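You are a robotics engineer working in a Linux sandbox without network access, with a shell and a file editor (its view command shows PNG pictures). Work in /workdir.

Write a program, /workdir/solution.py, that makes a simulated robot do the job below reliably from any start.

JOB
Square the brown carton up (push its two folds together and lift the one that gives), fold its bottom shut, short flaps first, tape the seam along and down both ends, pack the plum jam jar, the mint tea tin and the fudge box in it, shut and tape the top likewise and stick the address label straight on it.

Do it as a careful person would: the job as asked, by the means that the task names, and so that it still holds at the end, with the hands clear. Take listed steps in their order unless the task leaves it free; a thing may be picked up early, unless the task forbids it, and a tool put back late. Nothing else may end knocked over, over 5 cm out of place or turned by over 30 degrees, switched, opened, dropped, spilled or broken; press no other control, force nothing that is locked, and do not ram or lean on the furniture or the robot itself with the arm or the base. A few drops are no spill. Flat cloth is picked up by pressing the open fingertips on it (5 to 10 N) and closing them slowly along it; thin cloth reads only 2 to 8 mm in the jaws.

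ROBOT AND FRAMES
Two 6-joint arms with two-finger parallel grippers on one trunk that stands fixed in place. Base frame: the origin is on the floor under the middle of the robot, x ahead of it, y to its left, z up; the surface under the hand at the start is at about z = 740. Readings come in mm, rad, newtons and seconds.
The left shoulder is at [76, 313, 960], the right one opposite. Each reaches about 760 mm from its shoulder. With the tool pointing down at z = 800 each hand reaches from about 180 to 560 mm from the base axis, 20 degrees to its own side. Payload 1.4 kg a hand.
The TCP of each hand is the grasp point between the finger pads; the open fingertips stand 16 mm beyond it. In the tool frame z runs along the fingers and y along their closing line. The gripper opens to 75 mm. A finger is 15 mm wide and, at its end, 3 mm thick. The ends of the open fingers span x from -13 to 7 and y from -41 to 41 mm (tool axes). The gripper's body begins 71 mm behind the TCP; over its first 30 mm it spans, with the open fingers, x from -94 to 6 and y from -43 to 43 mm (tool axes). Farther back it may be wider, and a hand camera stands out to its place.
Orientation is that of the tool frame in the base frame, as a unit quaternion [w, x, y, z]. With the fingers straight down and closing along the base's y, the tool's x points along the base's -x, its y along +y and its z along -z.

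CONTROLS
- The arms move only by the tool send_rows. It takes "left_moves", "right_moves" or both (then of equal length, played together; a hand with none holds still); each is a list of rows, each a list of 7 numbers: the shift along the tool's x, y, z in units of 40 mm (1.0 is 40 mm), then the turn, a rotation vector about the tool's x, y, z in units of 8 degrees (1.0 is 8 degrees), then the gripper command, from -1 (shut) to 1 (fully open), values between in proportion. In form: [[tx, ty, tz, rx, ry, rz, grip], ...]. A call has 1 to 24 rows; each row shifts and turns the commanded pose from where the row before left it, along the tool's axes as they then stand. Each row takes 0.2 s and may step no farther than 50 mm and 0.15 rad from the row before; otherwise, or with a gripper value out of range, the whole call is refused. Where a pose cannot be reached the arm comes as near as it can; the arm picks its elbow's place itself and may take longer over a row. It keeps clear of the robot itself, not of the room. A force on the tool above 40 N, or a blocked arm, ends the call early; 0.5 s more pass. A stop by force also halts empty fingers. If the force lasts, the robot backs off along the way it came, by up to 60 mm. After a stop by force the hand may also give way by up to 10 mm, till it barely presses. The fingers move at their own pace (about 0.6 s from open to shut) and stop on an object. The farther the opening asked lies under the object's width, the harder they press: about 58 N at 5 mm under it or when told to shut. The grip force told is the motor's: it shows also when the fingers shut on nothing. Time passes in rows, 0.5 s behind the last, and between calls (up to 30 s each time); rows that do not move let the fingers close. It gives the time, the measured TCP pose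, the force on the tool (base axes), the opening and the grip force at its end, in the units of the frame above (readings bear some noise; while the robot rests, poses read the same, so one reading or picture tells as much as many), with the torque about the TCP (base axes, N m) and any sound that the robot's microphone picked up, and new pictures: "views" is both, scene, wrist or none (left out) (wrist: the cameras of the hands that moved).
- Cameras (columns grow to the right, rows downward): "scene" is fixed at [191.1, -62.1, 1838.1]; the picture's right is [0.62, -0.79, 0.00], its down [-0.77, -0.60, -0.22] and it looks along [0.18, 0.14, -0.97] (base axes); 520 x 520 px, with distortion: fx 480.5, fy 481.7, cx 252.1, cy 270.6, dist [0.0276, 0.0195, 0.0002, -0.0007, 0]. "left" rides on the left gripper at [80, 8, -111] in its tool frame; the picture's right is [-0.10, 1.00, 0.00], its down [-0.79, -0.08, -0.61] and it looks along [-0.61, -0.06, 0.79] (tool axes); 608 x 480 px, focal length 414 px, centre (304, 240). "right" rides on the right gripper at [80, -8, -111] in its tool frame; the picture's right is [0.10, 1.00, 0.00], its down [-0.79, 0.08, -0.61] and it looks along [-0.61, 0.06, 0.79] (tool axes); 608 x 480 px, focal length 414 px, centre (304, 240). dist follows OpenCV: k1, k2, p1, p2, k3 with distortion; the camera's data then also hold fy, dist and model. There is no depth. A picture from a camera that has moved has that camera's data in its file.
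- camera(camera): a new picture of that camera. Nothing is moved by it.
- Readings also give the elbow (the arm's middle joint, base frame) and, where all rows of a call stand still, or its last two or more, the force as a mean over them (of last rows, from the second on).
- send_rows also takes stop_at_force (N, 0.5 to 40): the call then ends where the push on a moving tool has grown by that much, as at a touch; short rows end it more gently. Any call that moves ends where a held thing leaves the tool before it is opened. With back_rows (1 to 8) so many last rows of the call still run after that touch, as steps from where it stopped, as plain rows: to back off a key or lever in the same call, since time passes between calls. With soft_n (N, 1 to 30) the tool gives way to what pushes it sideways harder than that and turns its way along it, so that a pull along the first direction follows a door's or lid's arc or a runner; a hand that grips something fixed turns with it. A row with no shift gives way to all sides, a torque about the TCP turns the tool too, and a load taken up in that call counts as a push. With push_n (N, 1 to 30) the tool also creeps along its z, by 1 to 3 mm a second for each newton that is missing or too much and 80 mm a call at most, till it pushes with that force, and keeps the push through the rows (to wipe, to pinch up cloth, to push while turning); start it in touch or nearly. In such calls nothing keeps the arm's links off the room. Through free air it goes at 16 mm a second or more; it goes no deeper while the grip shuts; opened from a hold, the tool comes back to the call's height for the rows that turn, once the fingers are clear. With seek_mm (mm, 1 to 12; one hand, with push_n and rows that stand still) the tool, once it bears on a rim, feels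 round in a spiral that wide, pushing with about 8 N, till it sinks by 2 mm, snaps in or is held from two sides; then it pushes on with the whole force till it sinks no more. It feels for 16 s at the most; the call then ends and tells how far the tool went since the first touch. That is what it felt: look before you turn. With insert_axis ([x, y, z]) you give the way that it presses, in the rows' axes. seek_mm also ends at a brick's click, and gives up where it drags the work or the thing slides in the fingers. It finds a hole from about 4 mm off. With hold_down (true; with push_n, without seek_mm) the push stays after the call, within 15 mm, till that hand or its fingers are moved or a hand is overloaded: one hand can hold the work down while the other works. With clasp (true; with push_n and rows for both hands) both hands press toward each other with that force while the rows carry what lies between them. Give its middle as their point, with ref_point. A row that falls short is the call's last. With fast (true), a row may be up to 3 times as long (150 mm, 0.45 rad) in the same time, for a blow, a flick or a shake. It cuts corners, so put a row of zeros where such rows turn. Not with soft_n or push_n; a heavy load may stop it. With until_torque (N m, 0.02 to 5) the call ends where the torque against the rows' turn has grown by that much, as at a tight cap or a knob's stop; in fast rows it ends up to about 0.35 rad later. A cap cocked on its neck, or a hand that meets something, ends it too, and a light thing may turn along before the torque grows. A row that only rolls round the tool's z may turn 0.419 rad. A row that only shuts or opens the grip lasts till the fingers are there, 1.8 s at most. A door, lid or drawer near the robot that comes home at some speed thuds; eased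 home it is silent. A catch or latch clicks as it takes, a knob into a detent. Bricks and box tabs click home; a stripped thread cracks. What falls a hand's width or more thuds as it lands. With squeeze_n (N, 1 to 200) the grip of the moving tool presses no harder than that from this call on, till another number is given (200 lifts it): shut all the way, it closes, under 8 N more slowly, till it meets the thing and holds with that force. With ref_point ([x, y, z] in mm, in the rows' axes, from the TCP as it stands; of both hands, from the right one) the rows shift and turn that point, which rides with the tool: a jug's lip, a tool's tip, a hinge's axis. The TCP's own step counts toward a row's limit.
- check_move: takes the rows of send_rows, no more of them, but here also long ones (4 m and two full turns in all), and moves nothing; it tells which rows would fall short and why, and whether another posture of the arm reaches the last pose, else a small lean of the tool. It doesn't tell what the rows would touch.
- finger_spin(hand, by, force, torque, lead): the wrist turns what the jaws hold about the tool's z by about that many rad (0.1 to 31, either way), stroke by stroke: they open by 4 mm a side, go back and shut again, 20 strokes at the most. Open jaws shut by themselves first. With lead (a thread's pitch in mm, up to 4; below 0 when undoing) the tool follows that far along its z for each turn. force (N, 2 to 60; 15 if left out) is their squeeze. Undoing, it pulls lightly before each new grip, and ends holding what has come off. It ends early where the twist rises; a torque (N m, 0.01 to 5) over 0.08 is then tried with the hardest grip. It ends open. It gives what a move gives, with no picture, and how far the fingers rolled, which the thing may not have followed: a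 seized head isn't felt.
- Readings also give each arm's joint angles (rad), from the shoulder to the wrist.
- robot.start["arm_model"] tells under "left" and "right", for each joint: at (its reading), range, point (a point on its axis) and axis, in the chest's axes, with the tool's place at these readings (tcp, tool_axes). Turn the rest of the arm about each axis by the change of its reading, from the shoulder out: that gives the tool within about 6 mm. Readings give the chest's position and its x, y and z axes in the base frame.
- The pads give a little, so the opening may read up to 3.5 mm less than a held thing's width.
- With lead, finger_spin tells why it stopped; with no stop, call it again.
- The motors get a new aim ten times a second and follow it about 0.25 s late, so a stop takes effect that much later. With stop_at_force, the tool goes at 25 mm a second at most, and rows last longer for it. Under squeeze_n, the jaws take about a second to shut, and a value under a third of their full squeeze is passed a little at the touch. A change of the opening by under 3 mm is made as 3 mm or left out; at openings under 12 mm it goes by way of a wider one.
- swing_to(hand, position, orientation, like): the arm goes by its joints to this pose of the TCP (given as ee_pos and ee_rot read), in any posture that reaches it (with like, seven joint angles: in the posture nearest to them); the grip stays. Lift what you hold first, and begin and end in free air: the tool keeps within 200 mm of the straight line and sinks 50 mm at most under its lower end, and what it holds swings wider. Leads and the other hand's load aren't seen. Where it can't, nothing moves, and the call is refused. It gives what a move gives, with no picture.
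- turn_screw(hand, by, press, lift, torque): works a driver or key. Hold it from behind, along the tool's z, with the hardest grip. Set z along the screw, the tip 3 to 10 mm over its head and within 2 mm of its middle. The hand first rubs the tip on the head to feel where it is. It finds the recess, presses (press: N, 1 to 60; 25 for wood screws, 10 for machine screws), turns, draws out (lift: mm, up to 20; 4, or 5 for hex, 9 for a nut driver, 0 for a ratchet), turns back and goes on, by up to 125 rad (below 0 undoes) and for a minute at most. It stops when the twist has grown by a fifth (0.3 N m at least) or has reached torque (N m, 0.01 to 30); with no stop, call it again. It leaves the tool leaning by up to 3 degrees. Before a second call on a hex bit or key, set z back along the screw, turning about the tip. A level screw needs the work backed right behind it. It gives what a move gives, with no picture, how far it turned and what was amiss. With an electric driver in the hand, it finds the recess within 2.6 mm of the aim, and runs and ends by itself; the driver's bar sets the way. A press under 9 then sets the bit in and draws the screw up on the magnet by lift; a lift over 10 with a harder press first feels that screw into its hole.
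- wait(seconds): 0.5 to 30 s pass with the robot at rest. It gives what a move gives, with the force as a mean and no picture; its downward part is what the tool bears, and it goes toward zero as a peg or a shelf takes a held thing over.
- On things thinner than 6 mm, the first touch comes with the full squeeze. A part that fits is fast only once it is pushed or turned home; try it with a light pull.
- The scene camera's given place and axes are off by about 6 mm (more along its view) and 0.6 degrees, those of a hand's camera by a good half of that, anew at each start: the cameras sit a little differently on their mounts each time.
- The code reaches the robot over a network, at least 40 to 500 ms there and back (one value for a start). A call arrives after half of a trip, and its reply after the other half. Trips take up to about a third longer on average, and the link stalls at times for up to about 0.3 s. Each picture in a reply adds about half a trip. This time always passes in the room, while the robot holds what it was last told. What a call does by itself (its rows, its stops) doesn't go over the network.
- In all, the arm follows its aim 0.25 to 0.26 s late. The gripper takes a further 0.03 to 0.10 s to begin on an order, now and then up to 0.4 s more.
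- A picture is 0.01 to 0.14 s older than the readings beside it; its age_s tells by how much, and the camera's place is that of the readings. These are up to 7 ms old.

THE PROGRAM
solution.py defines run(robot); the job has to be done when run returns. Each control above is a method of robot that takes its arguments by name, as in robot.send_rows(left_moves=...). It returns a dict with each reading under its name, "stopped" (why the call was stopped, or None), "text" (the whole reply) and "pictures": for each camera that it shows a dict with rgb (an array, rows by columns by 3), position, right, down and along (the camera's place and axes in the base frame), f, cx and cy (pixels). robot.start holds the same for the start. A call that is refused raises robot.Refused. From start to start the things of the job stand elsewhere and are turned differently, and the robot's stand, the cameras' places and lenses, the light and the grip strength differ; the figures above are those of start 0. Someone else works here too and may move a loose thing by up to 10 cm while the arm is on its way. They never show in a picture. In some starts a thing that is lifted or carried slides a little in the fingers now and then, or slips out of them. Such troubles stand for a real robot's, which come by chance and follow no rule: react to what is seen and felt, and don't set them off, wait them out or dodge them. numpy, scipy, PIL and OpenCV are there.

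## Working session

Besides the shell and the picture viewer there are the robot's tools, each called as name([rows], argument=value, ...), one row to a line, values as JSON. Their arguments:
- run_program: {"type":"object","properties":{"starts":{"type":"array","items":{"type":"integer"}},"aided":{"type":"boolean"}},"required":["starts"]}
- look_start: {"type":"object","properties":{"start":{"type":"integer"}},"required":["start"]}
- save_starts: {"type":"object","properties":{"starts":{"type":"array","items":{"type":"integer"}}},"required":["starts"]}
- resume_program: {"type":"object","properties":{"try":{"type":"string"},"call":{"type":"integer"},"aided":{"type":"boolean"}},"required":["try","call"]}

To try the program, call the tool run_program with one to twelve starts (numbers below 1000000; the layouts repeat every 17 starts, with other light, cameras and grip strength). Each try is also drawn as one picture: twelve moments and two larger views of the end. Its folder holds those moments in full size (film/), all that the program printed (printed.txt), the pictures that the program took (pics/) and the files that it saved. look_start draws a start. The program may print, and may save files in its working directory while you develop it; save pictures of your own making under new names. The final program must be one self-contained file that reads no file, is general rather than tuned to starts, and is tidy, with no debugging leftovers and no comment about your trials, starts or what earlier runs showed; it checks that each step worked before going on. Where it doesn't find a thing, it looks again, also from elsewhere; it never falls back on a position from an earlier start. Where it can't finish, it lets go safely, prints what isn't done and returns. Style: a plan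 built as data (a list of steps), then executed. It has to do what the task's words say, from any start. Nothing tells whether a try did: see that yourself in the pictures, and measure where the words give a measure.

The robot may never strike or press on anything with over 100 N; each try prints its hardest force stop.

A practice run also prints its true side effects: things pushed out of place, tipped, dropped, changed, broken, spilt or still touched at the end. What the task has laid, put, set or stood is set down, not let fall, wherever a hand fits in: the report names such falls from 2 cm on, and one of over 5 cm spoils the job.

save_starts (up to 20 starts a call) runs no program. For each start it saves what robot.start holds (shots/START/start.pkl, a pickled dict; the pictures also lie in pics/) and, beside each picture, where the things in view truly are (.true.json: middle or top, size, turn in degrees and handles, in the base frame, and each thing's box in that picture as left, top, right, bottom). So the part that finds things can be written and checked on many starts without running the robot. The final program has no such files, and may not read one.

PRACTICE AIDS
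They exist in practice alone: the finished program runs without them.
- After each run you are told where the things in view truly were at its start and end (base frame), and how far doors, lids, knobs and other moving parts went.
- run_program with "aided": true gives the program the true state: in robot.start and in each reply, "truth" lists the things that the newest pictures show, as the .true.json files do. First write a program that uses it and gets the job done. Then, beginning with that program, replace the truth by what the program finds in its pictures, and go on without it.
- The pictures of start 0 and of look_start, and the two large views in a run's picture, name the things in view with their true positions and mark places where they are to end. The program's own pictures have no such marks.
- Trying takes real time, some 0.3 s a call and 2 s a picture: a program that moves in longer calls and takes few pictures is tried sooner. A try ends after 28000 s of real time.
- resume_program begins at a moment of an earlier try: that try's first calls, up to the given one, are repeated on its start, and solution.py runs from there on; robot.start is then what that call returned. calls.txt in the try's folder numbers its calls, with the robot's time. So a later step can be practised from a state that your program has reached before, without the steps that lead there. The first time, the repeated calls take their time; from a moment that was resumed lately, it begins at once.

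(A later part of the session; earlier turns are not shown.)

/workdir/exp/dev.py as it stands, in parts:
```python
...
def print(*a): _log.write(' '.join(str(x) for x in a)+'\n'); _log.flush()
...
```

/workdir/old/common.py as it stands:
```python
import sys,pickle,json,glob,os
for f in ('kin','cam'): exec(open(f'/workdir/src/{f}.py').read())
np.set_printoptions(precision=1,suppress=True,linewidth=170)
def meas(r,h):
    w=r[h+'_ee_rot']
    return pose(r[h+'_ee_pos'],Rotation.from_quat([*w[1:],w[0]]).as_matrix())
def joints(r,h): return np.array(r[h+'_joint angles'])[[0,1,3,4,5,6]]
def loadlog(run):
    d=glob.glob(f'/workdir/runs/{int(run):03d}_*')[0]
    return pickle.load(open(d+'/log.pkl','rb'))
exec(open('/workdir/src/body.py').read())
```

```bash
cd /workdir && cat src/turn.py
```

```text
# ---------------------------------------------------------------- turning the carton

CLAMP_DIP = 0.19  # fingers that point down more steeply slide on a wall
CLAMP_OPENING, CLAMP_FORCE, CARTON_WEIGHT, SLIDING_FRICTION = 50.0, 7.0, 1.5, 0.3


def upright(place, shut_below=False):
    """The frame of a carton that stands at place (x, y, yaw), on its open flaps or on its shut end."""
    return flat(*place, TABLE + (HALF_DEPTH[0] + BOARD if shut_below else FLAP_END))


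def corners(carton):
    return np.vstack([apply(b.T, grid((-1, 1), (-1, 1), (-1, 1)).T * b.half) for b in carton.shapes()])


def need_footing(job, carton):
    """A corner of the carton may jut a little over the table's edge."""
    job.need_table(*(corners(carton) * 0.75 + carton.T[:3, 3] * 0.25))


def tumbling(carton, goal, lifts):
    """The carton on its way to the goal, its lowest corner that high over the table."""
    way = [Carton(blend(carton.T, goal, s), carton.shear, carton.flaps) for s in np.linspace(0, 1, len(lifts))]
    for c, lift in zip(way, lifts):
        c.T = shifted(c.T, (TABLE + lift - corners(c)[:, 2].min()) * Z)
    return way


def plan_standing_up(job, carton, place):
    return job.best_of(lambda turn: plan_swinging(job, carton, upright(place) @ turned(rz(turn)), 1), zip((0, 180)))


def plan_swinging(job, carton, goal, up):
    """A hand's way with the flap, which bends to suit it, as the lying carton goes up to the goal or only along."""
    way = tumbling(carton, goal, up * vec(0, 5, 15, 20, 20, 15, 0))
    for c in way[1:]:
        job.need_room(c.shapes(), 10)
    need_footing(job, way[-1])
    along, slant, side, first, last = grid((-35, 0, 35), range(-80, 81, 10), (0, 180), (-8, -16, -24), (-8, 0, 8, 14))
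    cost = abs(along) / 100 + abs(slant) / 120 + abs(first) / 40 + abs(last) / 20
    grasp = pinches(along, slant, side)
    bends = first + up * (np.outer((0, 0, 0, 0, 0.3, 0.7, 1), last) - np.outer((0, 0.4, 0.8, 1, 1, 1, 1), first))
    poses = [c.frames()[6] @ turned(rx(-b)) @ grasp for c, b in zip(way, bends)]
    for k in range(1 if up else len(way)):
        poses[k] = pose((way[k].frames()[6] @ grasp)[:, :3, 3], poses[k][:, :3, :3])
    paths = np.stack([poses[0] @ pose(-60 * Z), *poses, shifted(poses[-1] @ pose(-40 * Z), 28 * way[-1].frames()[6, :3, 2])], 1)
    walls = [c.shapes(but=(6,)) for c in (way[0], *way, way[-1])]
    return job.best_of(lambda hand: (hand, job.best(hand, paths, 40, cost, also=walls, but=("arm", "carton"))), zip(HANDS))


def carry_by_flap(job, hand, path, carton):
    """Pinch the upper long flap of the lying carton's bottom and lead it along the path."""
    job.park(OTHER[hand])
    job.travel(hand, path[0], 40)
    job.ease(**{hand: path[1]})
    job.grasp(hand, 1, 7, "flap", path[0])
    job.move(step=14, turn=4, hold=1, **{hand: path[2:-1]})
    job.expect(carton)
    job.release(hand, 30, path[-1])


def plan_clamping(job, carton, goal, level, lift):
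    """Both hands' ways as they clamp the long walls. To tip the carton, one hand drives it with open fingers; shut ones are pivots."""
    way = tumbling(carton, goal, lift * vec(0, 0.7, 1, 1, 1, 0.7, 0))
    for c in way[1:]:
        job.need_room(c.shapes(), 10)
    need_footing(job, way[-1])
    stages, off = [way[0], *way, way[-1]], np.outer(np.r_[35, np.zeros(len(way)), 35], Z)
    shares, walls = np.r_[0, np.linspace(0, 1, len(way)), 1], [c.shapes() for c in stages]

    def faces(hand):
        out = -SIDE[hand] * np.sign(carton.T[1, 1]) * Y
        return np.array([c.T for c in stages]) @ pose(out * (SHORT / 2 + BOARD) + level * Z, axes_zx(out, X))

    def driving(hand):
        spin, *keys = grid(range(0, 360, 15), *[(-40, -26, -14, -7, 0, 7, 14, 26, 40)] * 3)
        tilts = np.array(keys).T @ [np.interp(shares, (0, 0.5, 1), k) for k in np.eye(3)]
        paths = faces(hand) @ touch_at(off, Z, rz(spin)[:, None] @ ry(tilts) @ FINGERS_DOWN)
        cost = np.abs(tilts).max(1) / 90 + np.ptp(tilts, axis=1) / 120 + 30 * np.maximum(-paths[..., 2, 2].min(1) - CLAMP_DIP, 0)
        return job.best(hand, paths[cost < 4], CLAMP_OPENING, cost[cost < 4], also=walls, but=("arm", "carton"))

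    def pivoting(hand):
        F = faces(hand)
        slant, dip, roll = grid(range(-48, 49, 6), (0, 5, 8, 11) if lift else range(0, 61, 10), range(-180, 180, 20))
        R = down(bearing(-F[:, :3, 2].mean(0)) + slant, 90 - dip, roll)
        paths = touch_at((F @ pose(off))[:, :3, 3], F[:, :3, 2], R[:, None])
        return job.best(hand, paths, 0, abs(slant) / 70 + dip / 60, also=walls, but=("arm", "carton"))

    def plan(driver):
        paths = {hand: pivoting(hand) for hand in HANDS if hand != driver}
        return way[-1], driver, {driver: driving(driver), **paths} if driver else paths

    return job.best_of(plan, zip(HANDS if lift else [None]))


def clamp_and_carry(job, carton, driver, paths, drag):
    """Clamp the carton between the hands and lead it along the paths against a force of drag."""
    job.reach({h: P[0] for h, P in paths.items()}, {h: CLAMP_OPENING * (h == driver) for h in HANDS})
    job.ease(**{h: blend(P[1], P[0], 0.15) for h, P in paths.items()})
    inward = {h: unit(carried(paths[OTHER[h]], TIP) - carried(paths[h], TIP)) for h in HANDS}
    pressing = {h: loaded(h, P, CLAMP_FORCE * inward[h]) for h, P in paths.items()}
    leading = {h: loaded(h, P, CLAMP_FORCE * inward[h] + drag / 2) for h, P in paths.items()}
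    job.move(step=6, hold=1, **{h: [paths[h][1], pressing[h][1]] for h in HANDS})
    job.move(step=12, turn=4, hold=1, **{h: [*leading[h][1:-1], shifted(pressing[h][-2], -4 * Z)] for h in HANDS})
    job.move(step=8, **{h: paths[h][-2:] for h in HANDS})
    job.expect(carton)


def plan_setting_down(job, carton, places):
    """From its end, the carton goes on to stand on its taped bottom."""
    options = [(flat(*place) @ turned(ry(180)), level) for place in places for level in (-34, -40)]
    return job.best_of(lambda goal, level: plan_clamping(job, carton, goal, level, 14), options, 3)


def turn_on_end(job, places):
    def plan(x, y, yaw, level):
        first = plan_clamping(job, job.carton, flat(x, y, yaw) @ turned(ry(90)), level, 14)
        plan_setting_down(job, first[0], places[:3])
        return first

    options = nearest(grid(range(440, 521, 20), range(-20, 61, 20), (-20, -10, 0), (-20, -34)).T, (480, 40, -10, -20))
    options[:, :3] += job.aside()
    clamp_and_carry(job, *job.best_of(plan, options[:40], 3), CARTON_WEIGHT * Z)


def turn_open_end_up(job, places):
    if not job.carton.taped:
        carton, driver, paths = plan_setting_down(job, job.carton, places)
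        clamp_and_carry(job, Carton(carton.T @ turned(ry(180)), 90, np.roll(carton.flaps, 4)), driver, paths, CARTON_WEIGHT * Z)


def shift_carton(job, places):
    """Slide the upright carton to the first of the places where it can be brought."""
    options = ((flat(*place), level) for place in places for level in (34, 20))
    weight = CARTON_WEIGHT + sum(goods.weight for goods in job.goods.values() if goods.packed)
    carton, driver, paths = job.best_of(lambda goal, level: plan_clamping(job, job.carton, goal, level, 0), options, 2)
    way = carton.T[:3, 3] - job.carton.T[:3, 3]
    clamp_and_carry(job, carton, driver, paths, SLIDING_FRICTION * weight * way / max(norm(way), 10))
```

View /workdir/runs/111_start400/film/11_1093s.png

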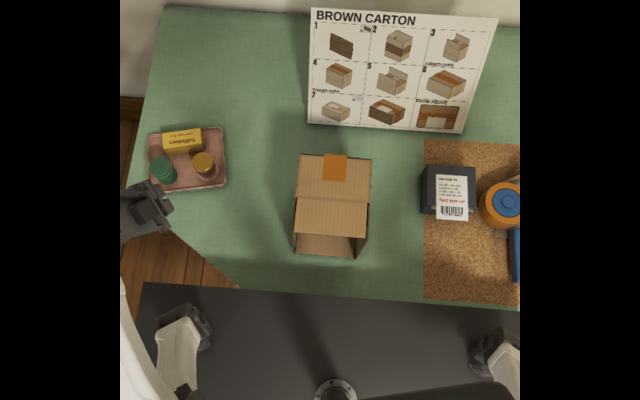

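```bash
cd /workdir && cat tools/sim.py | head -70; cat tools/rsim.py | head -30; for f in runs/1{08,09,10,12}_*/out.txt; do grep -A3 "^-- 16" $f | grep "\[" | head -1 | cut -c1-70; done | awk '{printf "%s %s %s | ", $2,$3,$5}'
```

```text
# planning-only run of the whole chain against a robot that goes where it is told:  tools/par tools/sim.py '[(layout,seed),..]'
exec(open('/workdir/tools/common.py').read())
import traceback
class Fake:
    class Refused(Exception): pass
DRIFT={'draw':((3,1,1),(6,5,4)),'lift':((5,1,0),(3,4,1)),'push':((0,5,-1),(2,1,1)),'set the':((2,3,-1),(5,8,3)),'stand':((9,-3,0),(6,2,1)),'far short':((4,-2,0),(4,2,1)),
       "bottom's second":((0,0,0),(3,22,2)),'turn':((0,0,0),(4,2,3)),'bring':((0,0,0),(4,4,2))}
def call(job,name,**a):
    job.moves+=name!='camera'; job.calls+=1
    for h,arm in job.arms.items():
        arm.reading=(np.delete(a['like'],2) if name=='swing_to' and a['hand']==h else ik(h,arm.aim)-arm.offset); arm.width=arm.width if arm.holds else arm.opening
    job.sounds+=['rip']; return dict(stopped=None,text='')
Body.call=call
_rows=Arm.rows
def rows(arm,aims,op):
    q=ik(arm.hand,np.array(aims)); c=clearance(body(arm.hand,q,op[-1]),TRUNK).min(); m=margin(q-arm.offset).min()
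    if c<2 or m<0.02:
        fr=[f.name for f in traceback.extract_stack() if f.name not in('rows','move','<dictcomp>','ease')][-1]; J.notes.append(f'{J.n}:{fr} tr{c:.0f} m{m:.2f}')
    return _rows(arm,aims,op)
Arm.rows=rows
def grasp(job,hand,a,b,what,*r,**k): job.grip(hand,0); job.arms[hand].holds=what; job.arms[hand].width=(a+b)/2; job.things.pop(what,None)
Body.grasp=grasp; Body.look=lambda job,c:FakeView; Arm.learn=lambda *a:None
def feel_down(job,**p): job.move(**p); return p
Body.feel_down=feel_down
def locate(*a): return True
def see_near(*a): return True
def fit_held(job,views,frames,spread,*a): return 0*spread
_lah=look_at_held
def look_at_held(job,*a):
    V=_lah(job,*a)
    if not V: job.notes.append(f'{job.n}:no held view')
    return V
class FakeView: T=pose((0,0,2000))
_loosen=loosen
def loosen(job):
    try: _loosen(job)
    except Failed as e:
        if 'rim' not in str(e): raise
    job.expect(lying(job.carton.base(),14))
def sim_see(job):
    if job.seen is job.carton and job.seen_at==job.moves: return
    clear_hands(job); c=job.carton; m,s=next((v for k,v in DRIFT.items() if k in job.what),((0,0,0),(1.5,1.5,.7))); d=job.noise.normal(m,s)
    if abs(c.T[2,1])>.5: c=lying(c.base()+d,c.shear+job.noise.normal(0,1)*(c.shear>5))
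    else: c=Carton(shifted(flat(*c.T[:2,3])@turned(rz(d[2]))@flat(*-c.T[:2,3])@c.T,d*(1,1,0)),c.shear-6*('stand' in job.what),c.flaps+np.r_[job.noise.normal(0,1.5,4),0,0,0,0])
    job.expect(c); middle=corners(c).mean(0)
    n=sum(can(job.look_at,h,middle,430,bearing(middle-arm_base(h))+15*SIDE[h],55) for h in HANDS if not job.arms[h].holds)
    if not n: job.notes.append(f'{job.n}:no view')
    job.seen,job.seen_at=job.carton,job.moves
look_names=('see_carton','see_tape'); see_carton=sim_see
def attempt(job,what,action):
    try: action(job)
    except Failed as e:
        tb=[t.name for t in traceback.extract_tb(e.__traceback__) if t.name not in('<lambda>','attempt','best','best_of','best_place')]
        note=f'{job.n}:!{">".join(tb[-2:])} {str(e)[:32]}'
        if note not in job.notes: job.notes.append(note)
        for h in HANDS: can(job.back_off,h)
        return str(e)
def simulate(s,seed,first=2,last=99,job=None):
    global J
    J=job=job or layout(s); job.robot=Fake; job.notes=[]; job.calls=0; job.noise=np.random.default_rng(seed+100*s); job.sounds=[]; t=time.time(); job.at={}
    job.goods={g.name:g for g in goods_to_pack()}; job.taping_places={}; job.gun_in_hand=GUN_AS_TAKEN; job.gun_home=job.places['gun']; job.tray_home=getattr(job,'tray_home',None); job.seen=job.carton; job.seen_at=-1
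    for k,v in Job.__dict__.get('fresh',lambda j:{})(job).items(): setattr(job,k,v)
    def wrap_(n,st):
        def do(job):
            job.n,job.what=n,st.what; job.at[n]=job.carton; st.do(job)
        return st._replace(do=do,look=sim_see if st.look and st.look.__name__ in look_names else st.look)
    try: carry_out(job,[wrap_(n,st) for n,st in enumerate(PLAN)][first:last]); end='ok'
    except Failed as e: end=f'FAILED {job.n}'
    c=job.carton
    tidy(f'L{s}/{seed}',end,f'{time.time()-t:.0f}s',*(['at',c.base().round() if abs(c.T[2,1])>.5 else np.r_[c.T[:2,3],wrap(bearing(c.T[:,1])-90,180)].round()] if end!='ok' else []),'; '.join(dict.fromkeys(job.notes)))
# planning sim from real states:  tools/par tools/rsim.py '[("110_283",seed),..]'
exec(open('/workdir/tools/sim.py').read().split("if __name__")[0])
_dt=drag_tray
def drag_tray(job,goal): _dt(job,goal); job.notes.append(f'{job.n}:tray {job.places["tray"].round()}')
_sc=shift_carton
def shift_carton(job,places): _sc(job,places); c=job.carton; job.notes.append(f'{job.n}:carton {np.r_[c.T[:2,3],wrap(bearing(c.T[:,1])-90,180)].round()}')
for r,seed in eval(sys.argv[1]):
    job=offline(r,'2'); job.tray_home=None; print(r,end=' '); simulate(int(r.split('_')[1])%17,seed,job=job)
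[ 426 794] | [ 473 854] | [480 39 y-12 | [481 43 y2 | [482 40 y-8 | [489 37 y-11 | [477 40 y-10 | [485 38 y-2 | [ 467 855] | [ 462 854] | [482 42 y0 | [464 -78 y-13 | [478 41 y0 | [462 41 y-1 | 
```

```bash
cd /workdir && cat src/pack.py; grep -v "^==" runs/112_start402/out.txt | cut -c1-150 | sed -n '/-- 17/,/-- 22/p'
```

```text
# ---------------------------------------------------------------- packing

FUDGE, JAR, TIN = "fudge box", "plum jam jar", "mint tea tin"
FLOOR = TABLE + 8
# Ways down into the carton: the height over the floor, how far ahead of the spot, and how far tipped back.
# The hand barely fits, and its camera has to pass the near flap's edge with room to spare.
LENGTHWISE_IN = np.array([(205, 36, 13), (125, 38, 13), (69, 42, 21), (39, 42, 26), (21, 22, 11), (0, 0, 0)])
INTO_CORNER = np.array([(205, -12, 0), (150, -12, 0), (100, -8, 0), (55, 0, 0), (25, 0, 0), (0, 0, 0)])


class Goods:
    """A thing to pack; its frame is in the middle of its foot. Its spot leaves the near flap room to swing in."""

    def __init__(self, name, size, squeeze, weight, spot, way, grips):
        self.name, self.size, self.squeeze, self.weight = name, vec(*size), squeeze, weight
        self.spot, self.way, self.round = vec(*spot), way, size[0] == size[1]
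        self.grasps = [pose((along, 0, size[2] - depth), down(0, lean)) @ pose(-TOE) for lean, along, depth in grips]
        self.opening, self.taken_at, self.grasp, self.packed, self.nudge = size[1] + 19, None, None, False, 0.0

    def in_place(self, carton):
        return carton.T @ pose((*self.spot, FLOOR - carton.T[2, 3]))

    def shape(self, T):
        return (Cylinder if self.round else Box)(T @ pose(self.size[2] / 2 * Z), self.size)

    def balls(self):
        x, y, height = self.size / 2 - 8
        rim = circle(y, 0, 8) if self.round else grid(np.linspace(-x, x, 4), (-y, y), (0,)).T
        return np.c_[np.vstack([rim, rim + (2 * height + 8) * Z]), np.full(2 * len(rim), 8)]


def goods_to_pack():
    slanting = [(lean, 0, 24) for lean in range(45, 61, 5)]
    return [Goods(FUDGE, (100, 45, 40), 22, 1.6, (0, 0), LENGTHWISE_IN, ((15, 20, 28), (20, 28, 28), (24, 34, 28))),
            Goods(JAR, (54, 54, 68), 35, 2.4, (81, 44), INTO_CORNER, slanting),
            Goods(TIN, (51, 51, 70), 22, 1.2, (82, -40), INTO_CORNER, slanting)]


def picking(grasps):
    """Hand poses before a grasp, at it and with the thing lifted."""
    return np.stack([shifted(grasps @ pose(-25 * Z), 35 * Z), grasps, shifted(grasps, 40 * Z)], -3)


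def plan_pick(job, hand, goods, F, grasp):
    heading, = grid(range(0, 360, 10) if goods.round else (0, 180))
    paths = picking(F @ turned(rz(heading)) @ grasp)
    return job.best(hand, paths, goods.opening, want=20, but=("arm", goods.name), touching=("table", "tray"))


def plan_put_in(job, hand, goods, carton, grasp):
    """The hand's way down into the carton, leaning away from the wall that the spot is next to."""
    heights, ahead, tipped = goods.way.T
    aside = np.sign(goods.spot[1])
    yaw, tilt, shift, pitch = grid(range(0, 17, 4), range(4, 15, 2), (0,), (-5, 0, 5)) if aside else grid((0,), (0,), range(-4, 7, 2), range(-6, 7, 3))
    spots = np.c_[goods.spot[0] + ahead, goods.spot[1] * np.interp(heights, (55, 150), (1, 0.85)), heights + FLOOR - carton.T[2, 3]]
    spots = spots + np.c_[shift, 0 * shift, np.hypot(goods.size[0] * sin(pitch), goods.size[1] * sin(tilt)) / 2][:, None]
    paths = carton.T @ pose(spots, (rz(aside * yaw) @ rx(aside * tilt) @ ry(pitch))[:, None] @ ry(-tipped)) @ grasp
    inside = [Box(b.T, 2 * b.half - (0, 4, 0)) for b in carton.shapes()] + [g.shape(g.in_place(carton)) for g in job.goods.values() if g.packed]
    return job.best(hand, paths, goods.size[1] + 7, tilt / 20 + yaw / 80 + abs(shift) / 20 + abs(pitch) / 12, want=9,
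                    but=("arm", "carton", goods.name), avoid=[inside] * len(heights), load=NOTHING)


def plan_packing(job, goods, F):
    """A hand and a grasp with which the goods can be picked up from F and go into the carton."""
    def plan(hand, grasp):
        plan_pick(job, hand, goods, F, grasp)
        plan_put_in(job, hand, goods, job.carton, grasp)
        return hand, grasp

    return job.best_of(plan, itertools.product(HANDS, goods.grasps))


def plan_moving(job, hand, goods, F, goal):
    """The way to move the goods over the table with whatever grasp the hand can make; they roll into line as it shuts."""
    if clearance(placed(goal, goods.balls()), job.shapes(("table", goods.name))) < 12:
        raise Failed(f"no room for the {goods.name}")
    job.need_table(*apply(goal, rectangle(*goods.size[:2])))
    headings = range(0, 360, 30 if goods.round else 180)
    lean, heading, flip, roll, twist, along = grid(range(-50, 61, 10), headings, headings,
                                                   *[(0,)] * 3 if goods.round else (range(-12, 13, 6), (-14, 0, 14), range(-24, 25, 12)))
    at = turned(rz(heading)) @ pose(np.outer(along, X) + (goods.size[2] - 22) * Z)
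    hold = turned(down(0, lean)) @ pose(-TOE)
    paths = np.hstack([picking(F @ at @ turned(rz(twist) @ rx(roll)) @ hold), picking(goal @ turned(rz(flip)) @ at @ hold)[:, ::-1]])
    return job.best(hand, paths, goods.opening, abs(lean) / 100 + abs(roll) / 16 + abs(twist) / 28 + abs(along) / 60, want=20,
                    but=("arm", goods.name), touching=("table", "tray"))


def pick_up(job, hand, goods, plan):
    arm = job.arms[hand]
    job.park(OTHER[hand])
    path = approach(job, hand, goods.name, goods.opening, plan)
    job.ease(**{hand: path[1]})
    job.grasp(hand, goods.size[1] - 10, goods.size[1] + 9, goods.name, path[0], goods.squeeze)
    F = job.frame(goods.name)
    heading = bearing(inv(F) @ path[1, :, 1]) - 90
    F = F @ turned(rz(heading if goods.round else 180 * round(heading / 180)))
    goods.taken_at, goods.grasp = F, inv(F) @ path[1]
    arm.load, arm.weight = placed(inv(goods.grasp), goods.balls()), (goods.weight, apply(inv(goods.grasp), goods.size[2] / 2 * Z))
    job.move(step=12, hold=1, **{hand: path[2]})
    return path


def plan_setting_ready(job, goods):
    """A hand, and a place on the table to which it can move the goods and from which they can be packed."""
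    def plan(hand, place):
        plan_moving(job, hand, goods, job.frame(goods.name), flat(*place, TABLE))
        plan_packing(job, goods, flat(*place, TABLE))
        return hand, place

    options = []
    for hand in HANDS:
        spots = grid(range(300, 561, 25), -SIDE[hand] * np.arange(100, 451, 25), (0,) if goods.round else range(-60, 61, 20)).T
        frames = flat(*spots.T, TABLE)
        free = clearance(placed(frames, goods.balls()), job.shapes(("table", goods.name)), 100.0)
        ease = np.minimum(margin(ik(hand, frames @ goods.grasps[0])), 0.4) + free / 150
        best = [k for k in np.argsort(-ease) if job.on_table(spots[[k]]) > 65][:60]
        if any(can(plan_moving, job, hand, goods, job.frame(goods.name), F) for F in frames[best[::12]]):
            options += [(hand, spot) for spot in spots[best]]
    return job.best_of(plan, options, 4)


def set_down(job, hand, goods, path, place):
    job.travel(hand, path[0])
    job.ease(**{hand: shifted(path[1], 8 * Z)})
    job.move(step=6, hold=1, **{hand: shifted(path[1], -3 * Z)})
    job.put(goods.name, place)
    job.release(hand, goods.opening, path[2])


def set_back(job, hand, goods):
    set_down(job, hand, goods, picking(goods.taken_at @ goods.grasp)[::-1], job.places[goods.name])


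def set_ready(job, goods):
    """Set the goods down where they can be taken as the carton needs it."""
    hand, place = plan_setting_ready(job, goods)
    path = pick_up(job, hand, goods, lambda: plan_moving(job, hand, goods, job.frame(goods.name), flat(*place, TABLE)))
    job.kinds[goods.name] = KINDS[goods.name]
    set_down(job, hand, goods, path[3:], place)


def put_in(job, hand, goods):
    arm = job.arms[hand]
    job.travel(hand, plan_put_in(job, hand, goods, job.carton, goods.grasp)[0])
    see_goods_in_hand(job, hand, goods)
    path = plan_put_in(job, hand, goods, job.carton, goods.grasp)
    job.ease(**{hand: path[1]})
    home = shifted(path[-1], 0.22 * (path[-1] - path[-2])[:3, 3])
    for k, (T, slack) in enumerate(zip([*path[2:-1], home], (10, 10, 10, 20))):
        job.move(step=8, hold=1, **{hand: shifted(T, goods.nudge * job.carton.T[:3, :2] @ np.sign(goods.spot))})
        if arm.pose[2, 3] - T[2, 3] > slack:
            job.move(step=12, **{hand: path[k + 1::-1]})
            goods.nudge = (goods.nudge + 4) % 12  # the next try hugs the corner more, or less again
            raise Failed(f"the {goods.name} met something on its way into the carton")
    goods.packed = True
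    job.release(hand, goods.size[1] + 7, *path[-2::-1])


def take_goods(job, goods):
    find(job, goods.name)
    if not can(plan_packing, job, goods, job.frame(goods.name)):
        for other in job.goods.values():
            if other is not goods and not other.packed and not can(plan_setting_ready, job, goods):
                set_ready(job, other)
        set_ready(job, goods)
        find(job, goods.name)
    hand, grasp = plan_packing(job, goods, job.frame(goods.name))
    pick_up(job, hand, goods, lambda: plan_pick(job, hand, goods, job.frame(goods.name), grasp))


def pack(job, name):
    goods, hand = job.goods[name], job.holder(name)
    if hand and not can(plan_put_in, job, hand, goods, job.carton, goods.grasp):
        set_back(job, hand, goods)
    if not job.holder(name):
        take_goods(job, goods)
    put_in(job, job.holder(name), goods)
-- 17 turn the carton open end up
     463 [468 -99 794] y-33 sh93 [ 2 0 -3 1]
-- 18 spread flaps that lean in
-- 19 pack the fudge box
     472 see_near fudge box True [ 694.9 -248.9  -35.4] err [ 4.9  2.1 -0.4]
     held [-0.3  0.8  2.7] err [ 1.1 -2.2 -2.8] tilt 13 15 w 43.0
     526 [462 -96 794] y-33 sh93 [ 3 0 -4 0]
       fudge box [  5.2  -2.9 -27. ] tilt 0
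-- 20 pack the plum jam jar
     held [ 3.7 -0.6  3.4] err [-6.2 -4.  -4.1] tilt 14 15 w 53.1
     565 [463 -96 794] y-32 sh92 [ 2 0 -3 1]
       plum jam jar [ 72.5  47.  -13. ] tilt 0
-- 21 pack the mint tea tin
     held [-3.   0.1  2.5] err [-0.6 -0.8 -5.2] tilt 12 12 w 49.9
     604 [462 -96 794] y-33 sh92 [ 2 0 -4 0]
       mint tea tin [ 82.  -31.8 -12. ] tilt 0
-- 22 fold the top's near short flap
```

```bash
cd /workdir && awk 'NR>=325 {printf "%s:%.0f%s ", $1,$2,substr($4,1,2)}' runs/111_start400/calls.txt; echo; ls runs/111_start400/pics | grep png | tail -30 | tr '\n' ' '; cat tools/mont.py
```

```text
325:885se 326:888se 327:894se 328:896se 329:898se 330:901se 331:907se 332:908se 333:912se 334:916se 335:921se 336:921ca 337:922ca 338:925se 339:926ca 340:934se 341:938se 342:940se 343:942se 344:943se 345:945se 346:946se 347:948se 348:950se 349:951sw 350:979se 351:985se 352:988se 353:989se 354:990se 355:992se 356:994se 357:1000se 358:1002se 359:1004se 360:1009se 361:1014se 362:1014ca 363:1015ca 364:1016ca 365:1020se 366:1021ca 367:1024se 368:1024ca 369:1057se 370:1062se 371:1062ca 372:1066se 373:1067ca 374:1067ca 375:1071se 376:1071ca 377:1074se 378:1075se 379:1077se 380:1078se 381:1081se 382:1082se 383:1084se 384:1086se 385:1087se 386:1088sw 387:1093se 
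256_right.png 275_scene.png 276_left.png 277_right.png 279_left.png 281_right.png 299_scene.png 300_left.png 301_right.png 303_left.png 305_right.png 308_right.png 310_right.png 311_scene.png 313_right.png 326_right.png 340_left.png 342_left.png 376_scene.png 377_left.png 379_left.png 403_scene.png 404_left.png 405_right.png 407_left.png 409_right.png 412_right.png 414_right.png 415_scene.png 417_right.png exec(open('/workdir/tools/common.py').read())
def tile(v,c=None,c2=None,S=1,size=(430,400)):
    im=np.ascontiguousarray(cv2.resize(v.rgb,None,fx=S,fy=S,interpolation=cv2.INTER_CUBIC))
    for cc,col in ((c,(255,0,0)),(c2,(0,80,255))):
        if cc is not None:
            for b in cc.shapes(): draw(im,v,box_edges(b),col,S)
    return im
def crop(v,im,centre,w=420,h=340,S=1):
    p=(v.project(centre)*S).astype(int); H,W=im.shape[:2]; x=int(np.clip(p[0]-w//2,0,W-w)); y=int(np.clip(p[1]-h//2,0,H-h)); return im[y:y+h,x:x+w]
if __name__=='__main__':
    rows=[]
    for f in sys.argv[1:]:
        d=load(f); c=d['true']
        rows.append(np.hstack([crop(v,tile(v,S=S),c.T[:3,3],S=S) for v,S in zip(d['views'],(2,1,1))]))
    cv2.imwrite('/tmp/o.png',np.vstack(rows)[...,::-1])
```

```bash
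cd /workdir && python3 - <<'E'
import cv2,numpy as np
d='runs/111_start400/'
ims=[cv2.imread(d+'pics/'+n+'.png') for n in ('311_scene','376_scene','403_scene')]
ims=[cv2.resize(i[60:420,110:470],(400,400)) for i in ims]
cv2.imwrite('/tmp/o.png',np.hstack(ims))
E
```

```text
(no output)
```

View /tmp/o.png

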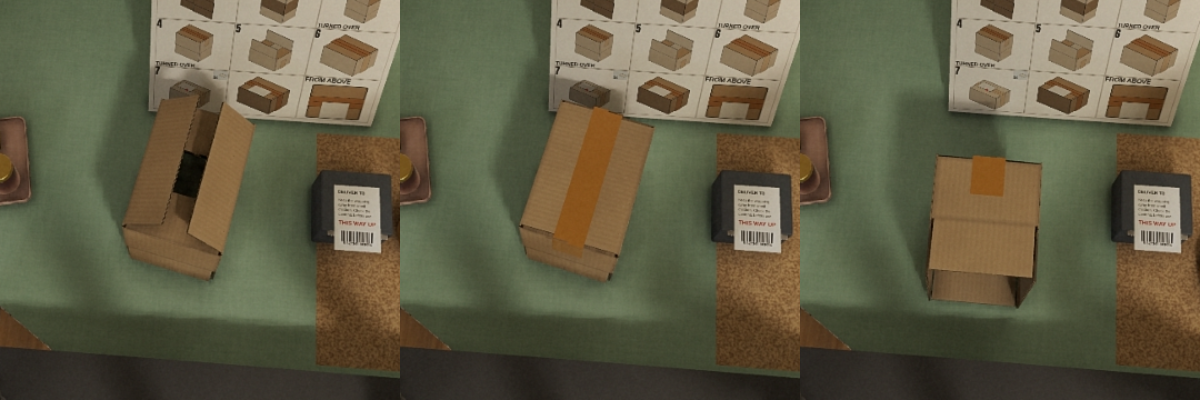

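```bash
cd /workdir && ls runs/111_start405/pics | grep png | tail -19 | tr '\n' ' '; awk 'NR>=70 {printf "%s:%.0f%s ", $1,$2,substr($4,1,2)}' runs/111_start405/calls.txt; python3 - <<'E'
import cv2,numpy as np,glob
F=sorted(glob.glob('runs/111_start405/pics/*.png'))[-15:-3]
F=[F[k] for k in (0,1,2,4,5,7)]
print(F)
ims=[cv2.resize(cv2.imread(f),(420,360)) for f in F]
cv2.imwrite('/tmp/o.png',np.vstack([np.hstack(ims[:3]),np.hstack(ims[3:])]))
E
```

```text
065_left.png 066_right.png 068_left.png 071_right.png 082_scene.png 083_left.png 084_right.png 086_left.png 088_right.png 112_scene.png 113_left.png 114_right.png 116_left.png 118_right.png 122_scene.png 123_left.png 124_right.png 126_left.png 128_right.png 70:165se 71:165ca 72:171se 73:174se 74:176se 75:177se 76:178se 77:180se 78:182se 79:183se 80:184se 81:185se 82:186se 83:190se 84:191se 85:197se 86:199se 87:202se 88:204se 89:208se 90:212se 91:212ca 92:212ca 93:212ca 94:216se 95:216ca 96:219se 97:219ca 98:230se 99:232se 100:232ca 101:232ca 102:233ca 103:236se 104:237ca 105:239se 106:240ca 107:250se 108:252se ['runs/111_start405/pics/082_scene.png', 'runs/111_start405/pics/083_left.png', 'runs/111_start405/pics/084_right.png', 'runs/111_start405/pics/088_right.png', 'runs/111_start405/pics/112_scene.png', 'runs/111_start405/pics/114_right.png']
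```

```bash
cd /workdir && cat src/watch.py
```

```text
# ---------------------------------------------------------------- watching the carton

PANEL_CORNERS = np.array([[(-a, 0, low), (-a, 0, high), (a, 0, high), (a, 0, low)] for a, low, high in
                          [*zip(WALL_LENGTH / 2 + 2, -HALF_DEPTH, HALF_DEPTH), *((a / 2 - BOARD, 0, FLAP) for a in np.tile(WALL_LENGTH, 2))]])
FLAP_ANGLES = np.arange(-30.0, 106, 3)


def brownness(view):
    """For each pixel, from -1 to 1, whether it shows board, which is redder in the shade."""
    red, blue, light = np.moveaxis(tints(view.rgb) - view.tint, -1, 0)
    shade = np.clip(-0.7 - light, 0, 1)
    off = np.hypot((red - 0.37 - 0.1 * shade) / (0.07 + 0.1 * shade), (blue + 0.15 + 0.3 * shade) / (0.09 + 0.3 * shade))
    return np.float32(np.maximum(np.tanh(2 * (1.5 - off)), likeness(view, ORANGE) * 2 - 1) * view.mask)


class CartonFit:
    """The carton in its pictures. It keeps to the side that it stands on; free are x, y, yaw, shear and the upper flaps."""

    def __init__(self, views, expected, start=None):
        self.views, self.expected, self.given = views, expected, start or expected
        self.lies, self.open = abs(self.given.T[2, 1]) > 0.5, bool(self.given.T[2, 2] > 0.9 and expected.flaps[:4].min() < 80)
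        self.start = np.r_[self.given.base() if self.lies else (*self.given.T[:2, 3], 0), self.given.shear, self.given.flaps[:4]]
        self.browns = [cv2.resize(brownness(v), None, fx=0.25, fy=0.25, interpolation=cv2.INTER_AREA) for v in views]

    def parts(self, x):
        x = np.moveaxis(x, -1, 0)
        T = lying_pose(x[:3], x[3]) if self.lies else flat(*x[:3]) @ shifted(self.given.T, -self.given.T[:3, 3] * (1, 1, 0))
        return T, x[3], np.stack(np.broadcast_arrays(*x[4:], *self.given.flaps[4:]), -1)

    def carton(self, x):
        return Carton(*self.parts(x))

    def corners(self, x, depth=BOARD):
        T, shear, flaps = self.parts(x)
        frames = T[..., None, :, :] @ panel_frames(shear, flaps)
        return (PANEL_CORNERS - depth * Y) @ np.swapaxes(frames[..., :3, :3], -1, -2) + frames[..., None, :3, 3]

    def outline(self, x):
        outer, inner = loop(self.corners(x)), loop(self.corners(x, 0))
        return np.concatenate([e.reshape(len(x), -1, 2, 3) for e in (outer[:, :4], outer[:, 4:, :3], inner[:, 4:, :3])], 1)

    def cover(self, x, layers=None):
        """How much brown the carton covers in the pictures, less what it covers of other colours, in dm2."""
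        corners, score = self.corners(x, BOARD / 2), np.zeros(len(x))
        for view, brown in zip(self.views, layers or self.browns):
            scale = (4 * norm(self.given.T[:3, 3] - view.T[:3, 3]) / view.K[0, 0] / 100) ** 2
            for n, panels in enumerate(((view.project(corners) - 1.5) * 4).astype(np.int32)):
                filled = np.zeros_like(brown)
                for panel in panels:
                    cv2.fillConvexPoly(filled, panel, 1, shift=4)
                score[n] += scale * np.vdot(filled, brown)
        return score

    def roughly(self, reach):
        """The carton by its colour alone, and how brown it shows (up to 1)."""
        spread = vec(reach, reach, reach / 3, 30 if self.lies else 3, *[25 if self.open else 1] * 4)
        rng, mean, cov = np.random.default_rng(2), self.start, np.diag(np.square(spread))
        for n in range(12):
            x = rng.multivariate_normal(mean, cov, 150 if n else 15 * reach)
            x[0], x[:, 3] = mean, np.maximum(x[:, 3], 2)
            x[:, :2] = np.clip(x[:, :2], self.start[:2] - 2 * reach, self.start[:2] + 2 * reach)
            best = x[np.argsort(0.02 * np.sum(((x - self.start) / spread) ** 2, 1) - self.cover(x))[:20]]
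            mean, cov = best.mean(0), 0.7 * np.cov(best.T) + 0.3 * cov
        return self.carton(mean), self.cover(best[:1])[0] / (self.cover(best[:1], [abs(brown) for brown in self.browns])[0] + 0.1)

    def by_edges(self, x, spread):
        dead_flat = self.lies and x[3] < 6.5
        free = np.r_[1, 1, 1, not dead_flat, [self.open] * 4]
        x = np.where(free, x, np.r_[x[:3], 2, self.expected.flaps[:4]])
        return fit_outline(self.views, self.outline, x, spread * np.maximum(free, 1e-3), lambda x: self.carton(x).shapes(), 9, 150)

    def flap_angle(self, x, k):
        """The angle at which a flap's edges show best, where they are in sight and no other edge runs along them."""
        options = np.tile(x, (len(FLAP_ANGLES), 1))
        options[:, 4 + k] = FLAP_ANGLES
        edges = loop(self.corners(options, BOARD / 2))
        points, tangents = along_segments(edges[:, 4 + k, :3], 7)
        others = along_segments(np.delete(edges[0], 4 + k, 0).reshape(1, -1, 2, 3), 3)[0][0]
        covers = self.carton(x).shapes(but=(4 + k,))
        score = 30 * self.cover(options) - np.minimum(abs(FLAP_ANGLES - self.expected.flaps[k]), 20) / 7
        for view in self.views:
            seen = in_sight(view, points.reshape(-1, 3), covers).reshape(points.shape[:2])
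            taken = cdist(view.project(points[seen]), view.project(np.vstack([others[in_sight(view, others, covers)], 9e3 * Z]))).min(1) < 2.5
            strength = edge_strength(view, points, tangents, 1.3)[seen] - 0.12
            score += np.bincount(np.nonzero(seen)[0], np.where(taken, np.minimum(strength, 0.04), strength), len(score))
        return FLAP_ANGLES[score.argmax()]

    def refined(self, x):
        for spread in (vec(5, 5, 2.5, 3, *[5] * 4), vec(2.5, 2.5, 1, 2, *[3] * 4)):
            for k in (0, 2, 1, 3) * self.open:
                x[4 + k] = self.flap_angle(x, k)
            x, score = self.by_edges(x, spread)
        return self.carton(x), score

    def closely(self):
        """The carton by its edges, and how well they show."""
        starts = [self.start.copy(), self.by_edges(self.start, vec(7, 7, 3, 3, *[8] * 4))[0]]
        return max(map(self.refined, starts), key=lambda option: option[1])


def guesses_at(job):
    """How the carton may stand: as it was meant to, as it stood before a turn, or toppled off its end."""
    carton, guesses = job.carton, [job.carton]
    if abs(job.seen.T[2] - carton.T[2])[:3].max() > 0.5:
        guesses.append(job.seen)
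    if abs(carton.T[2, 0]) > 0.5:
        place = *(carton.T[:2, 3] + 60 * carton.T[:2, 2]), bearing(carton.T[:, 2])
        guesses.append(Carton(upright(place, True), 90, np.roll(carton.flaps, 4)))
    return guesses


def see_carton(job):
    """Look at the carton from afar, then from above on both sides; it may not be as it was meant to be."""
    if job.seen is job.carton and job.seen_at == job.moves:
        return
    clear_hands(job)
    free = [hand for hand in HANDS if not job.arms[hand].holds]
    views = [job.look(camera) for camera in ("scene", *free)]
    guesses, options = guesses_at(job), []
    for reach in (30, 70):
        if not any(option[2] > 0.75 for option in options):
            options += [(guess, *CartonFit(views, guess).roughly(reach)) for guess in guesses]
    guess, carton, _ = max(options, key=lambda option: option[2])
    job.expect(carton)
    middle = corners(carton).mean(0)
    for hand in free:
        with contextlib.suppress(Failed):
            views.append(job.look_at(hand, middle, 430, bearing(middle - arm_base(hand)) + 15 * SIDE[hand], 55))
    fits = [CartonFit(views, guess, carton).closely()]
    if fits[0][1] < 0.25:
        fits += [CartonFit(views, guess, CartonFit(views, guess).roughly(70)[0]).closely() for guess in guesses]
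    carton, score = max(fits, key=lambda fit: fit[1])
    if score < 0.18:
        job.expect(guesses[0])
        raise Failed("the carton does not stand as it should")
    job.expect(carton)
    job.seen, job.seen_at, job.views = carton, job.moves, views


def tape_shows(job):
    """Whether the board is more orange on both sides of the seam, all along it, than farther out."""
    spots = apply(seam_of(job.carton), np.array([[(x, y, 0) for x in range(-90, 91, 10)] for y in (-7, 7, -52, 52)]))
    steepness = np.array([unit(view.T[:3, 3] - spots[0, 9])[2] for view in job.views])
    blues = np.array([view.sample(spots, np.where(view.mask, tints(view.rgb)[..., 1], np.nan), np.nan)
                      for view in itertools.compress(job.views, steepness >= min(0.5, steepness.max()))])
    less_blue = blues[:, 2:] - blues[:, :2] > 0.09
    return less_blue.any(0).mean(1).min() > 0.8


def see_tape(job):
    see_carton(job)
    if job.carton.flaps[:4].min() > 80 and not tape_shows(job):
        with contextlib.suppress(Failed):
            job.views.append(job.look_at("left", seam_of(job.carton)[:3, 3], 250, dip=62))
        if not tape_shows(job):
            job.strip_laid = False
            job.expect(folded(job.carton, {0: HALF_SHUT, 2: HALF_SHUT}))
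            see_carton(job)


# ---------------------------------------------------------------- watching what is held

GUN_PLATE = np.array([(59, 43, -29), (163, 43, -29), (242, -27, -29), (236, -35, -29), (189, -26, -29), (59, -13, -29)], float)


def look_at_held(job, hand, point, yaws):
    """The other hand's pictures of what a hand holds."""
    views = []
    for yaw in yaws:
        with contextlib.suppress(Failed):
            views.append(job.look_at(OTHER[hand], point, 290, yaw, 25))
    job.park(OTHER[hand])
    return views


def fit_held(job, views, frames, spread, edges, solid):
    """How a held thing has slid or swung between the pads; frames places it for such moves."""
    x, score = fit_outline(views, lambda x: carried(frames(x), edges), 0 * spread, spread,
                           lambda x: [*job.things["carton"], *solid(frames(x))], 16, 300)
    return x * (score > 0.15)


def gun_edges(eyes):
    drums = ((54.5, ROLL), (12, ROLLER))
    rims = [loop(circle(radius, z, 24) + centre) for radius, centre in drums for z in (-25, 25)]
    return np.vstack([*rims, loop(circle(37.6, 25, 24) + ROLL), loop(GUN_PLATE), *(sides(radius, -25, 25, eyes, centre) for radius, centre in drums)])


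def gun_solids(G):
    return [Cylinder(G @ pose(ROLL), (109, 109, 50)), Box(G @ pose(5 * X), (108, 23, 28)),
            Box(G @ pose((112, 13, -27.5)), (105, 54, 2)), Box(G @ pose((185, -8, -27.5), rz(-25)), (90, 25, 2))]


def see_gun_in_hand(job):
    """The gun can slide along its handle and swing sideways; whatever else the fit finds is the camera's error."""
    def moved(x):
        return pose(x[..., :3] + GUN_GRIPPED, from_rotvec(x[..., 3:])) @ pose(-GUN_GRIPPED)

    arm = job.arms["right"]
    G = arm.pose @ GUN_AS_TAKEN
    views = look_at_held(job, "right", apply(G, ROLL + 30 * X), (-70, -25))
    edges = gun_edges(apply(inv(G), np.reshape([view.T[:3, 3] for view in views], (-1, 3))))
    slip = moved(fit_held(job, views, lambda x: G @ moved(x), vec(6, 3, 3, 1.2, 6, 1.2), edges, gun_solids) * (1, 0, 0, 0, 1, 0))
    astray = norm(apply(slip, ROLLER) - ROLLER)
    job.gun_in_hand = GUN_AS_TAKEN @ slip if astray > 6 else GUN_AS_TAKEN
    arm.load = placed(job.gun_in_hand, GUN_BALLS)
    if astray > 22:
        raise Failed("the gun has swung round in the fingers")


def see_goods_in_hand(job, hand, goods):
    def frames(x):
        return T @ pose(x[..., :3], ry(x[..., 3])) @ held

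    arm, kind = job.arms[hand], KINDS[goods.name]
    T, held = arm.pose, inv(goods.grasp)
    F = T @ held
    views = [job.look(hand), *look_at_held(job, hand, apply(F, goods.size[2] / 2 * Z), [bearing(F[:, 0]) - 80 * SIDE[hand]])]
    edges = kind.outline(apply(inv(F), [view.T[:3, 3] for view in views]))
    held = inv(T) @ frames(fit_held(job, views, frames, vec(8, 2, 7, 4), edges, kind.shapes))
    goods.grasp, arm.load = inv(held), placed(held, goods.balls())
```

View /tmp/o.png

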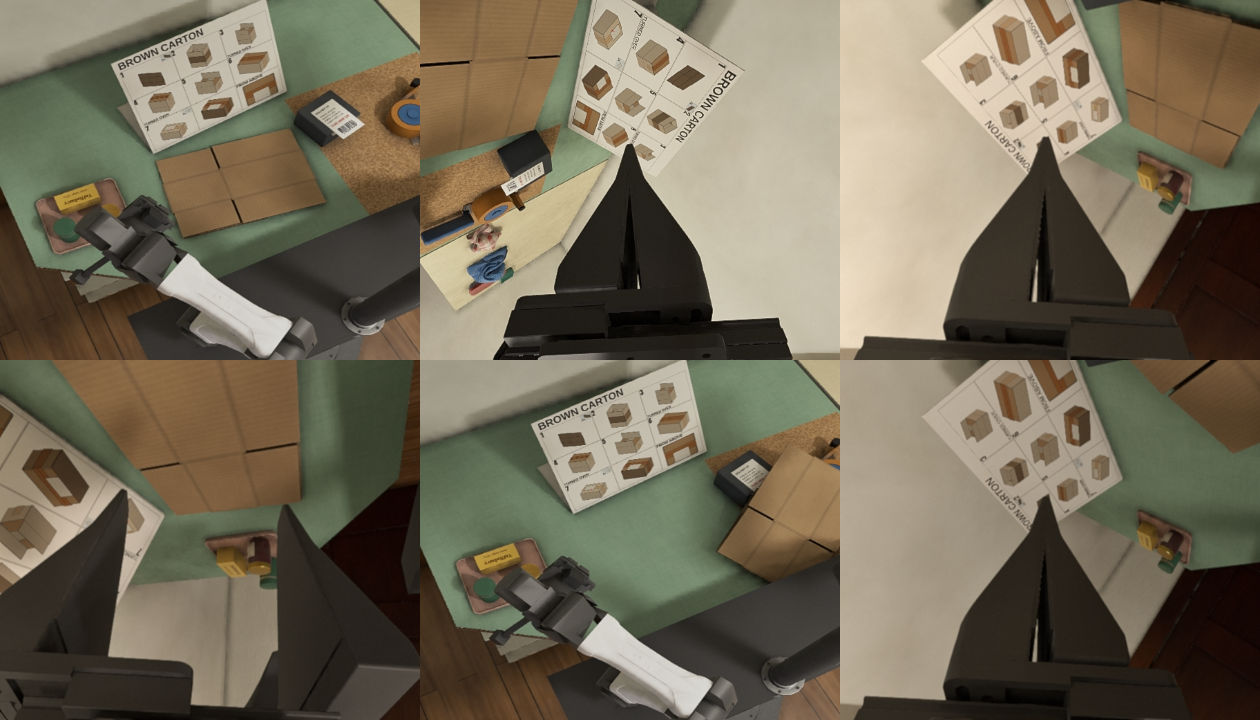

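```bash
cd /workdir && cat > solution.py <<'E'
import cv2, numpy as np
def run(robot):
    print([(k,robot.start[k]) for k in robot.start if 'ee_pos' in k or 'force' in k or 'width' in k])
    ims=[cv2.resize(robot.camera(camera=c)['pictures'][c]['rgb'],(608,520)) for c in ('scene','right')]
    cv2.imwrite('v.png',np.hstack(ims)[...,::-1])
E
```

```text
(no output)
```

resume_program(try="111_start405", call=87)

```text
start 405: the program ran to its end; ended at 202 s after 2 calls; force stops 0; side effects: pk carton back is still touched; pk carton front bottom is still touched; picture: runs/114_start405/film.png
truly, at the start (base frame, mm): brown carton middle [319.0, 164.0, 742.0], turned -99.0 degrees; plum jam jar middle [442.0, 366.0, 778.0], turned 87.0 degrees; brown carton inside top [275.0, 171.0, 818.0], turned -99.0 degrees; mint tea tin middle [449.0, 470.0, 779.0], turned 87.0 degrees; fudge box middle [531.0, 415.0, 764.0], turned 89.0 degrees; address label middle [461.0, -262.0, 815.0], turned -76.0 degrees; brown carton back wall middle [295.0, 16.0, 751.0], turned to 178.0 degrees (shut 90.0, open 0.0); brown carton back bottom flap middle [207.0, 30.0, 751.0], turned to 0.0 degrees (shut 90.0, open 0.0); brown carton back top flap middle [383.0, 2.0, 751.0], turned to 0.0 degrees (shut 90.0, open 0.0); brown carton front bottom flap middle [231.0, 178.0, 742.0], turned to 0.0 degrees (shut 90.0, open 0.0); brown carton left wall middle [324.0, 199.0, 748.0], turned to 2.0 degrees (shut 90.0, open 0.0); brown carton left bottom flap middle [240.0, 212.0, 748.0], turned to 0.0 degrees (shut 90.0, open 0.0); brown carton front top flap middle [406.0, 150.0, 742.0], turned to 0.0 degrees (shut 90.0, open 0.0); brown carton left top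 flap middle [408.0, 185.0, 748.0], turned to 0.0 degrees (shut 90.0, open 0.0); gift tray middle [486.0, 418.0, 746.0], turned 87.0 degrees; label feeder middle [486.0, -255.0, 777.0], turned -76.0 degrees
truly, at the end (base frame, mm): brown carton middle [431.0, 135.0, 746.0], turned -94.0 degrees; plum jam jar middle [442.0, 366.0, 778.0], turned 87.0 degrees; brown carton inside top [387.0, 141.0, 822.0], turned -94.0 degrees; mint tea tin middle [449.0, 470.0, 779.0], turned 87.0 degrees; fudge box middle [531.0, 415.0, 764.0], turned 89.0 degrees; address label middle [461.0, -262.0, 815.0], turned -76.0 degrees; brown carton front bottom flap middle [342.0, 142.0, 746.0], turned to 0.2 degrees (shut 90.0, open 0.0); brown carton left bottom flap middle [349.0, 180.0, 766.0], turned to 0.7 degrees (shut 90.0, open 0.0); brown carton right bottom flap middle [332.0, -40.0, 771.0], turned to -0.0 degrees (shut 90.0, open 0.0); brown carton right wall middle [417.0, -47.0, 771.0], turned to 14.0 degrees (shut 90.0, open 0.0); brown carton back bottom flap middle [331.0, -2.0, 791.0], turned to 0.2 degrees (shut 90.0, open 0.0); brown carton back wall middle [420.0, -8.0, 791.0], turned to 166.0 degrees (shut 90.0, open 0.0); brown carton left wall middle [434.0, 174.0, 766.0], turned to 14.0 degrees (shut 90.0, open 0.0); brown carton back top flap middle [509.0, -15.0, 791.0], turned to 0.0 degrees (shut 90.0, open 0.0); label feeder middle [486.0, -255.0, 777.0], turned -76.0 degrees; brown carton front top flap middle [520.0, 129.0, 746.0], turned to 0.5 degrees (shut 90.0, open 0.0)
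truly, parts that move: brown carton back wall turns from 90 (shut) to 0 (open) degrees: 178 at the start, 142.1 to 178 on the way, 166 at the end; brown carton back bottom flap turns from 90 (shut) to 0 (open) degrees: 0 at the start, 0 to 0.2 on the way, 0.2 at the end; brown carton back top flap turns from 90 (shut) to 0 (open) degrees: 0 at the start, 0 to 0 on the way, 0 at the end; brown carton front bottom flap turns from 90 (shut) to 0 (open) degrees: 0 at the start, 0 to 0.2 on the way, 0.2 at the end; brown carton left wall turns from 90 (shut) to 0 (open) degrees: 2 at the start, 2 to 37.9 on the way, 14 at the end; brown carton left bottom flap turns from 90 (shut) to 0 (open) degrees: 0 at the start, 0 to 1.9 on the way, 0.7 at the end; brown carton front top flap turns from 90 (shut) to 0 (open) degrees: 0 at the start, 0 to 0.5 on the way, 0.5 at the end; brown carton left top flap turns from 90 (shut) to 0 (open) degrees: 0 at the start, 0 to 0 on the way, 0 at the end
[('left_ee_pos', [291.1, 103.7, 761.7]), ('left_contact_force', [0.9, -0.5, 9.4]), ('left_grip_width', 0.0), ('left_grip_force', 44.1), ('right_ee_pos', [363.5, -123.4, 797.6]), ('right_contact_force', [0.8, 1.1, 4.0]), ('right_grip_width', 0.0), ('right_grip_force', 43.7)]
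```

```bash
cd /workdir && tools/b exp/all.py; python3 - <<'E'
import cv2,numpy as np
a=cv2.imread('runs/114_start405/v.png'); s=cv2.resize(a[150:400,170:520],(728,520),interpolation=cv2.INTER_CUBIC)
cv2.imwrite('/tmp/o.png',np.hstack([s,a[:,608:]]))
E
```

```text
(no output)
```

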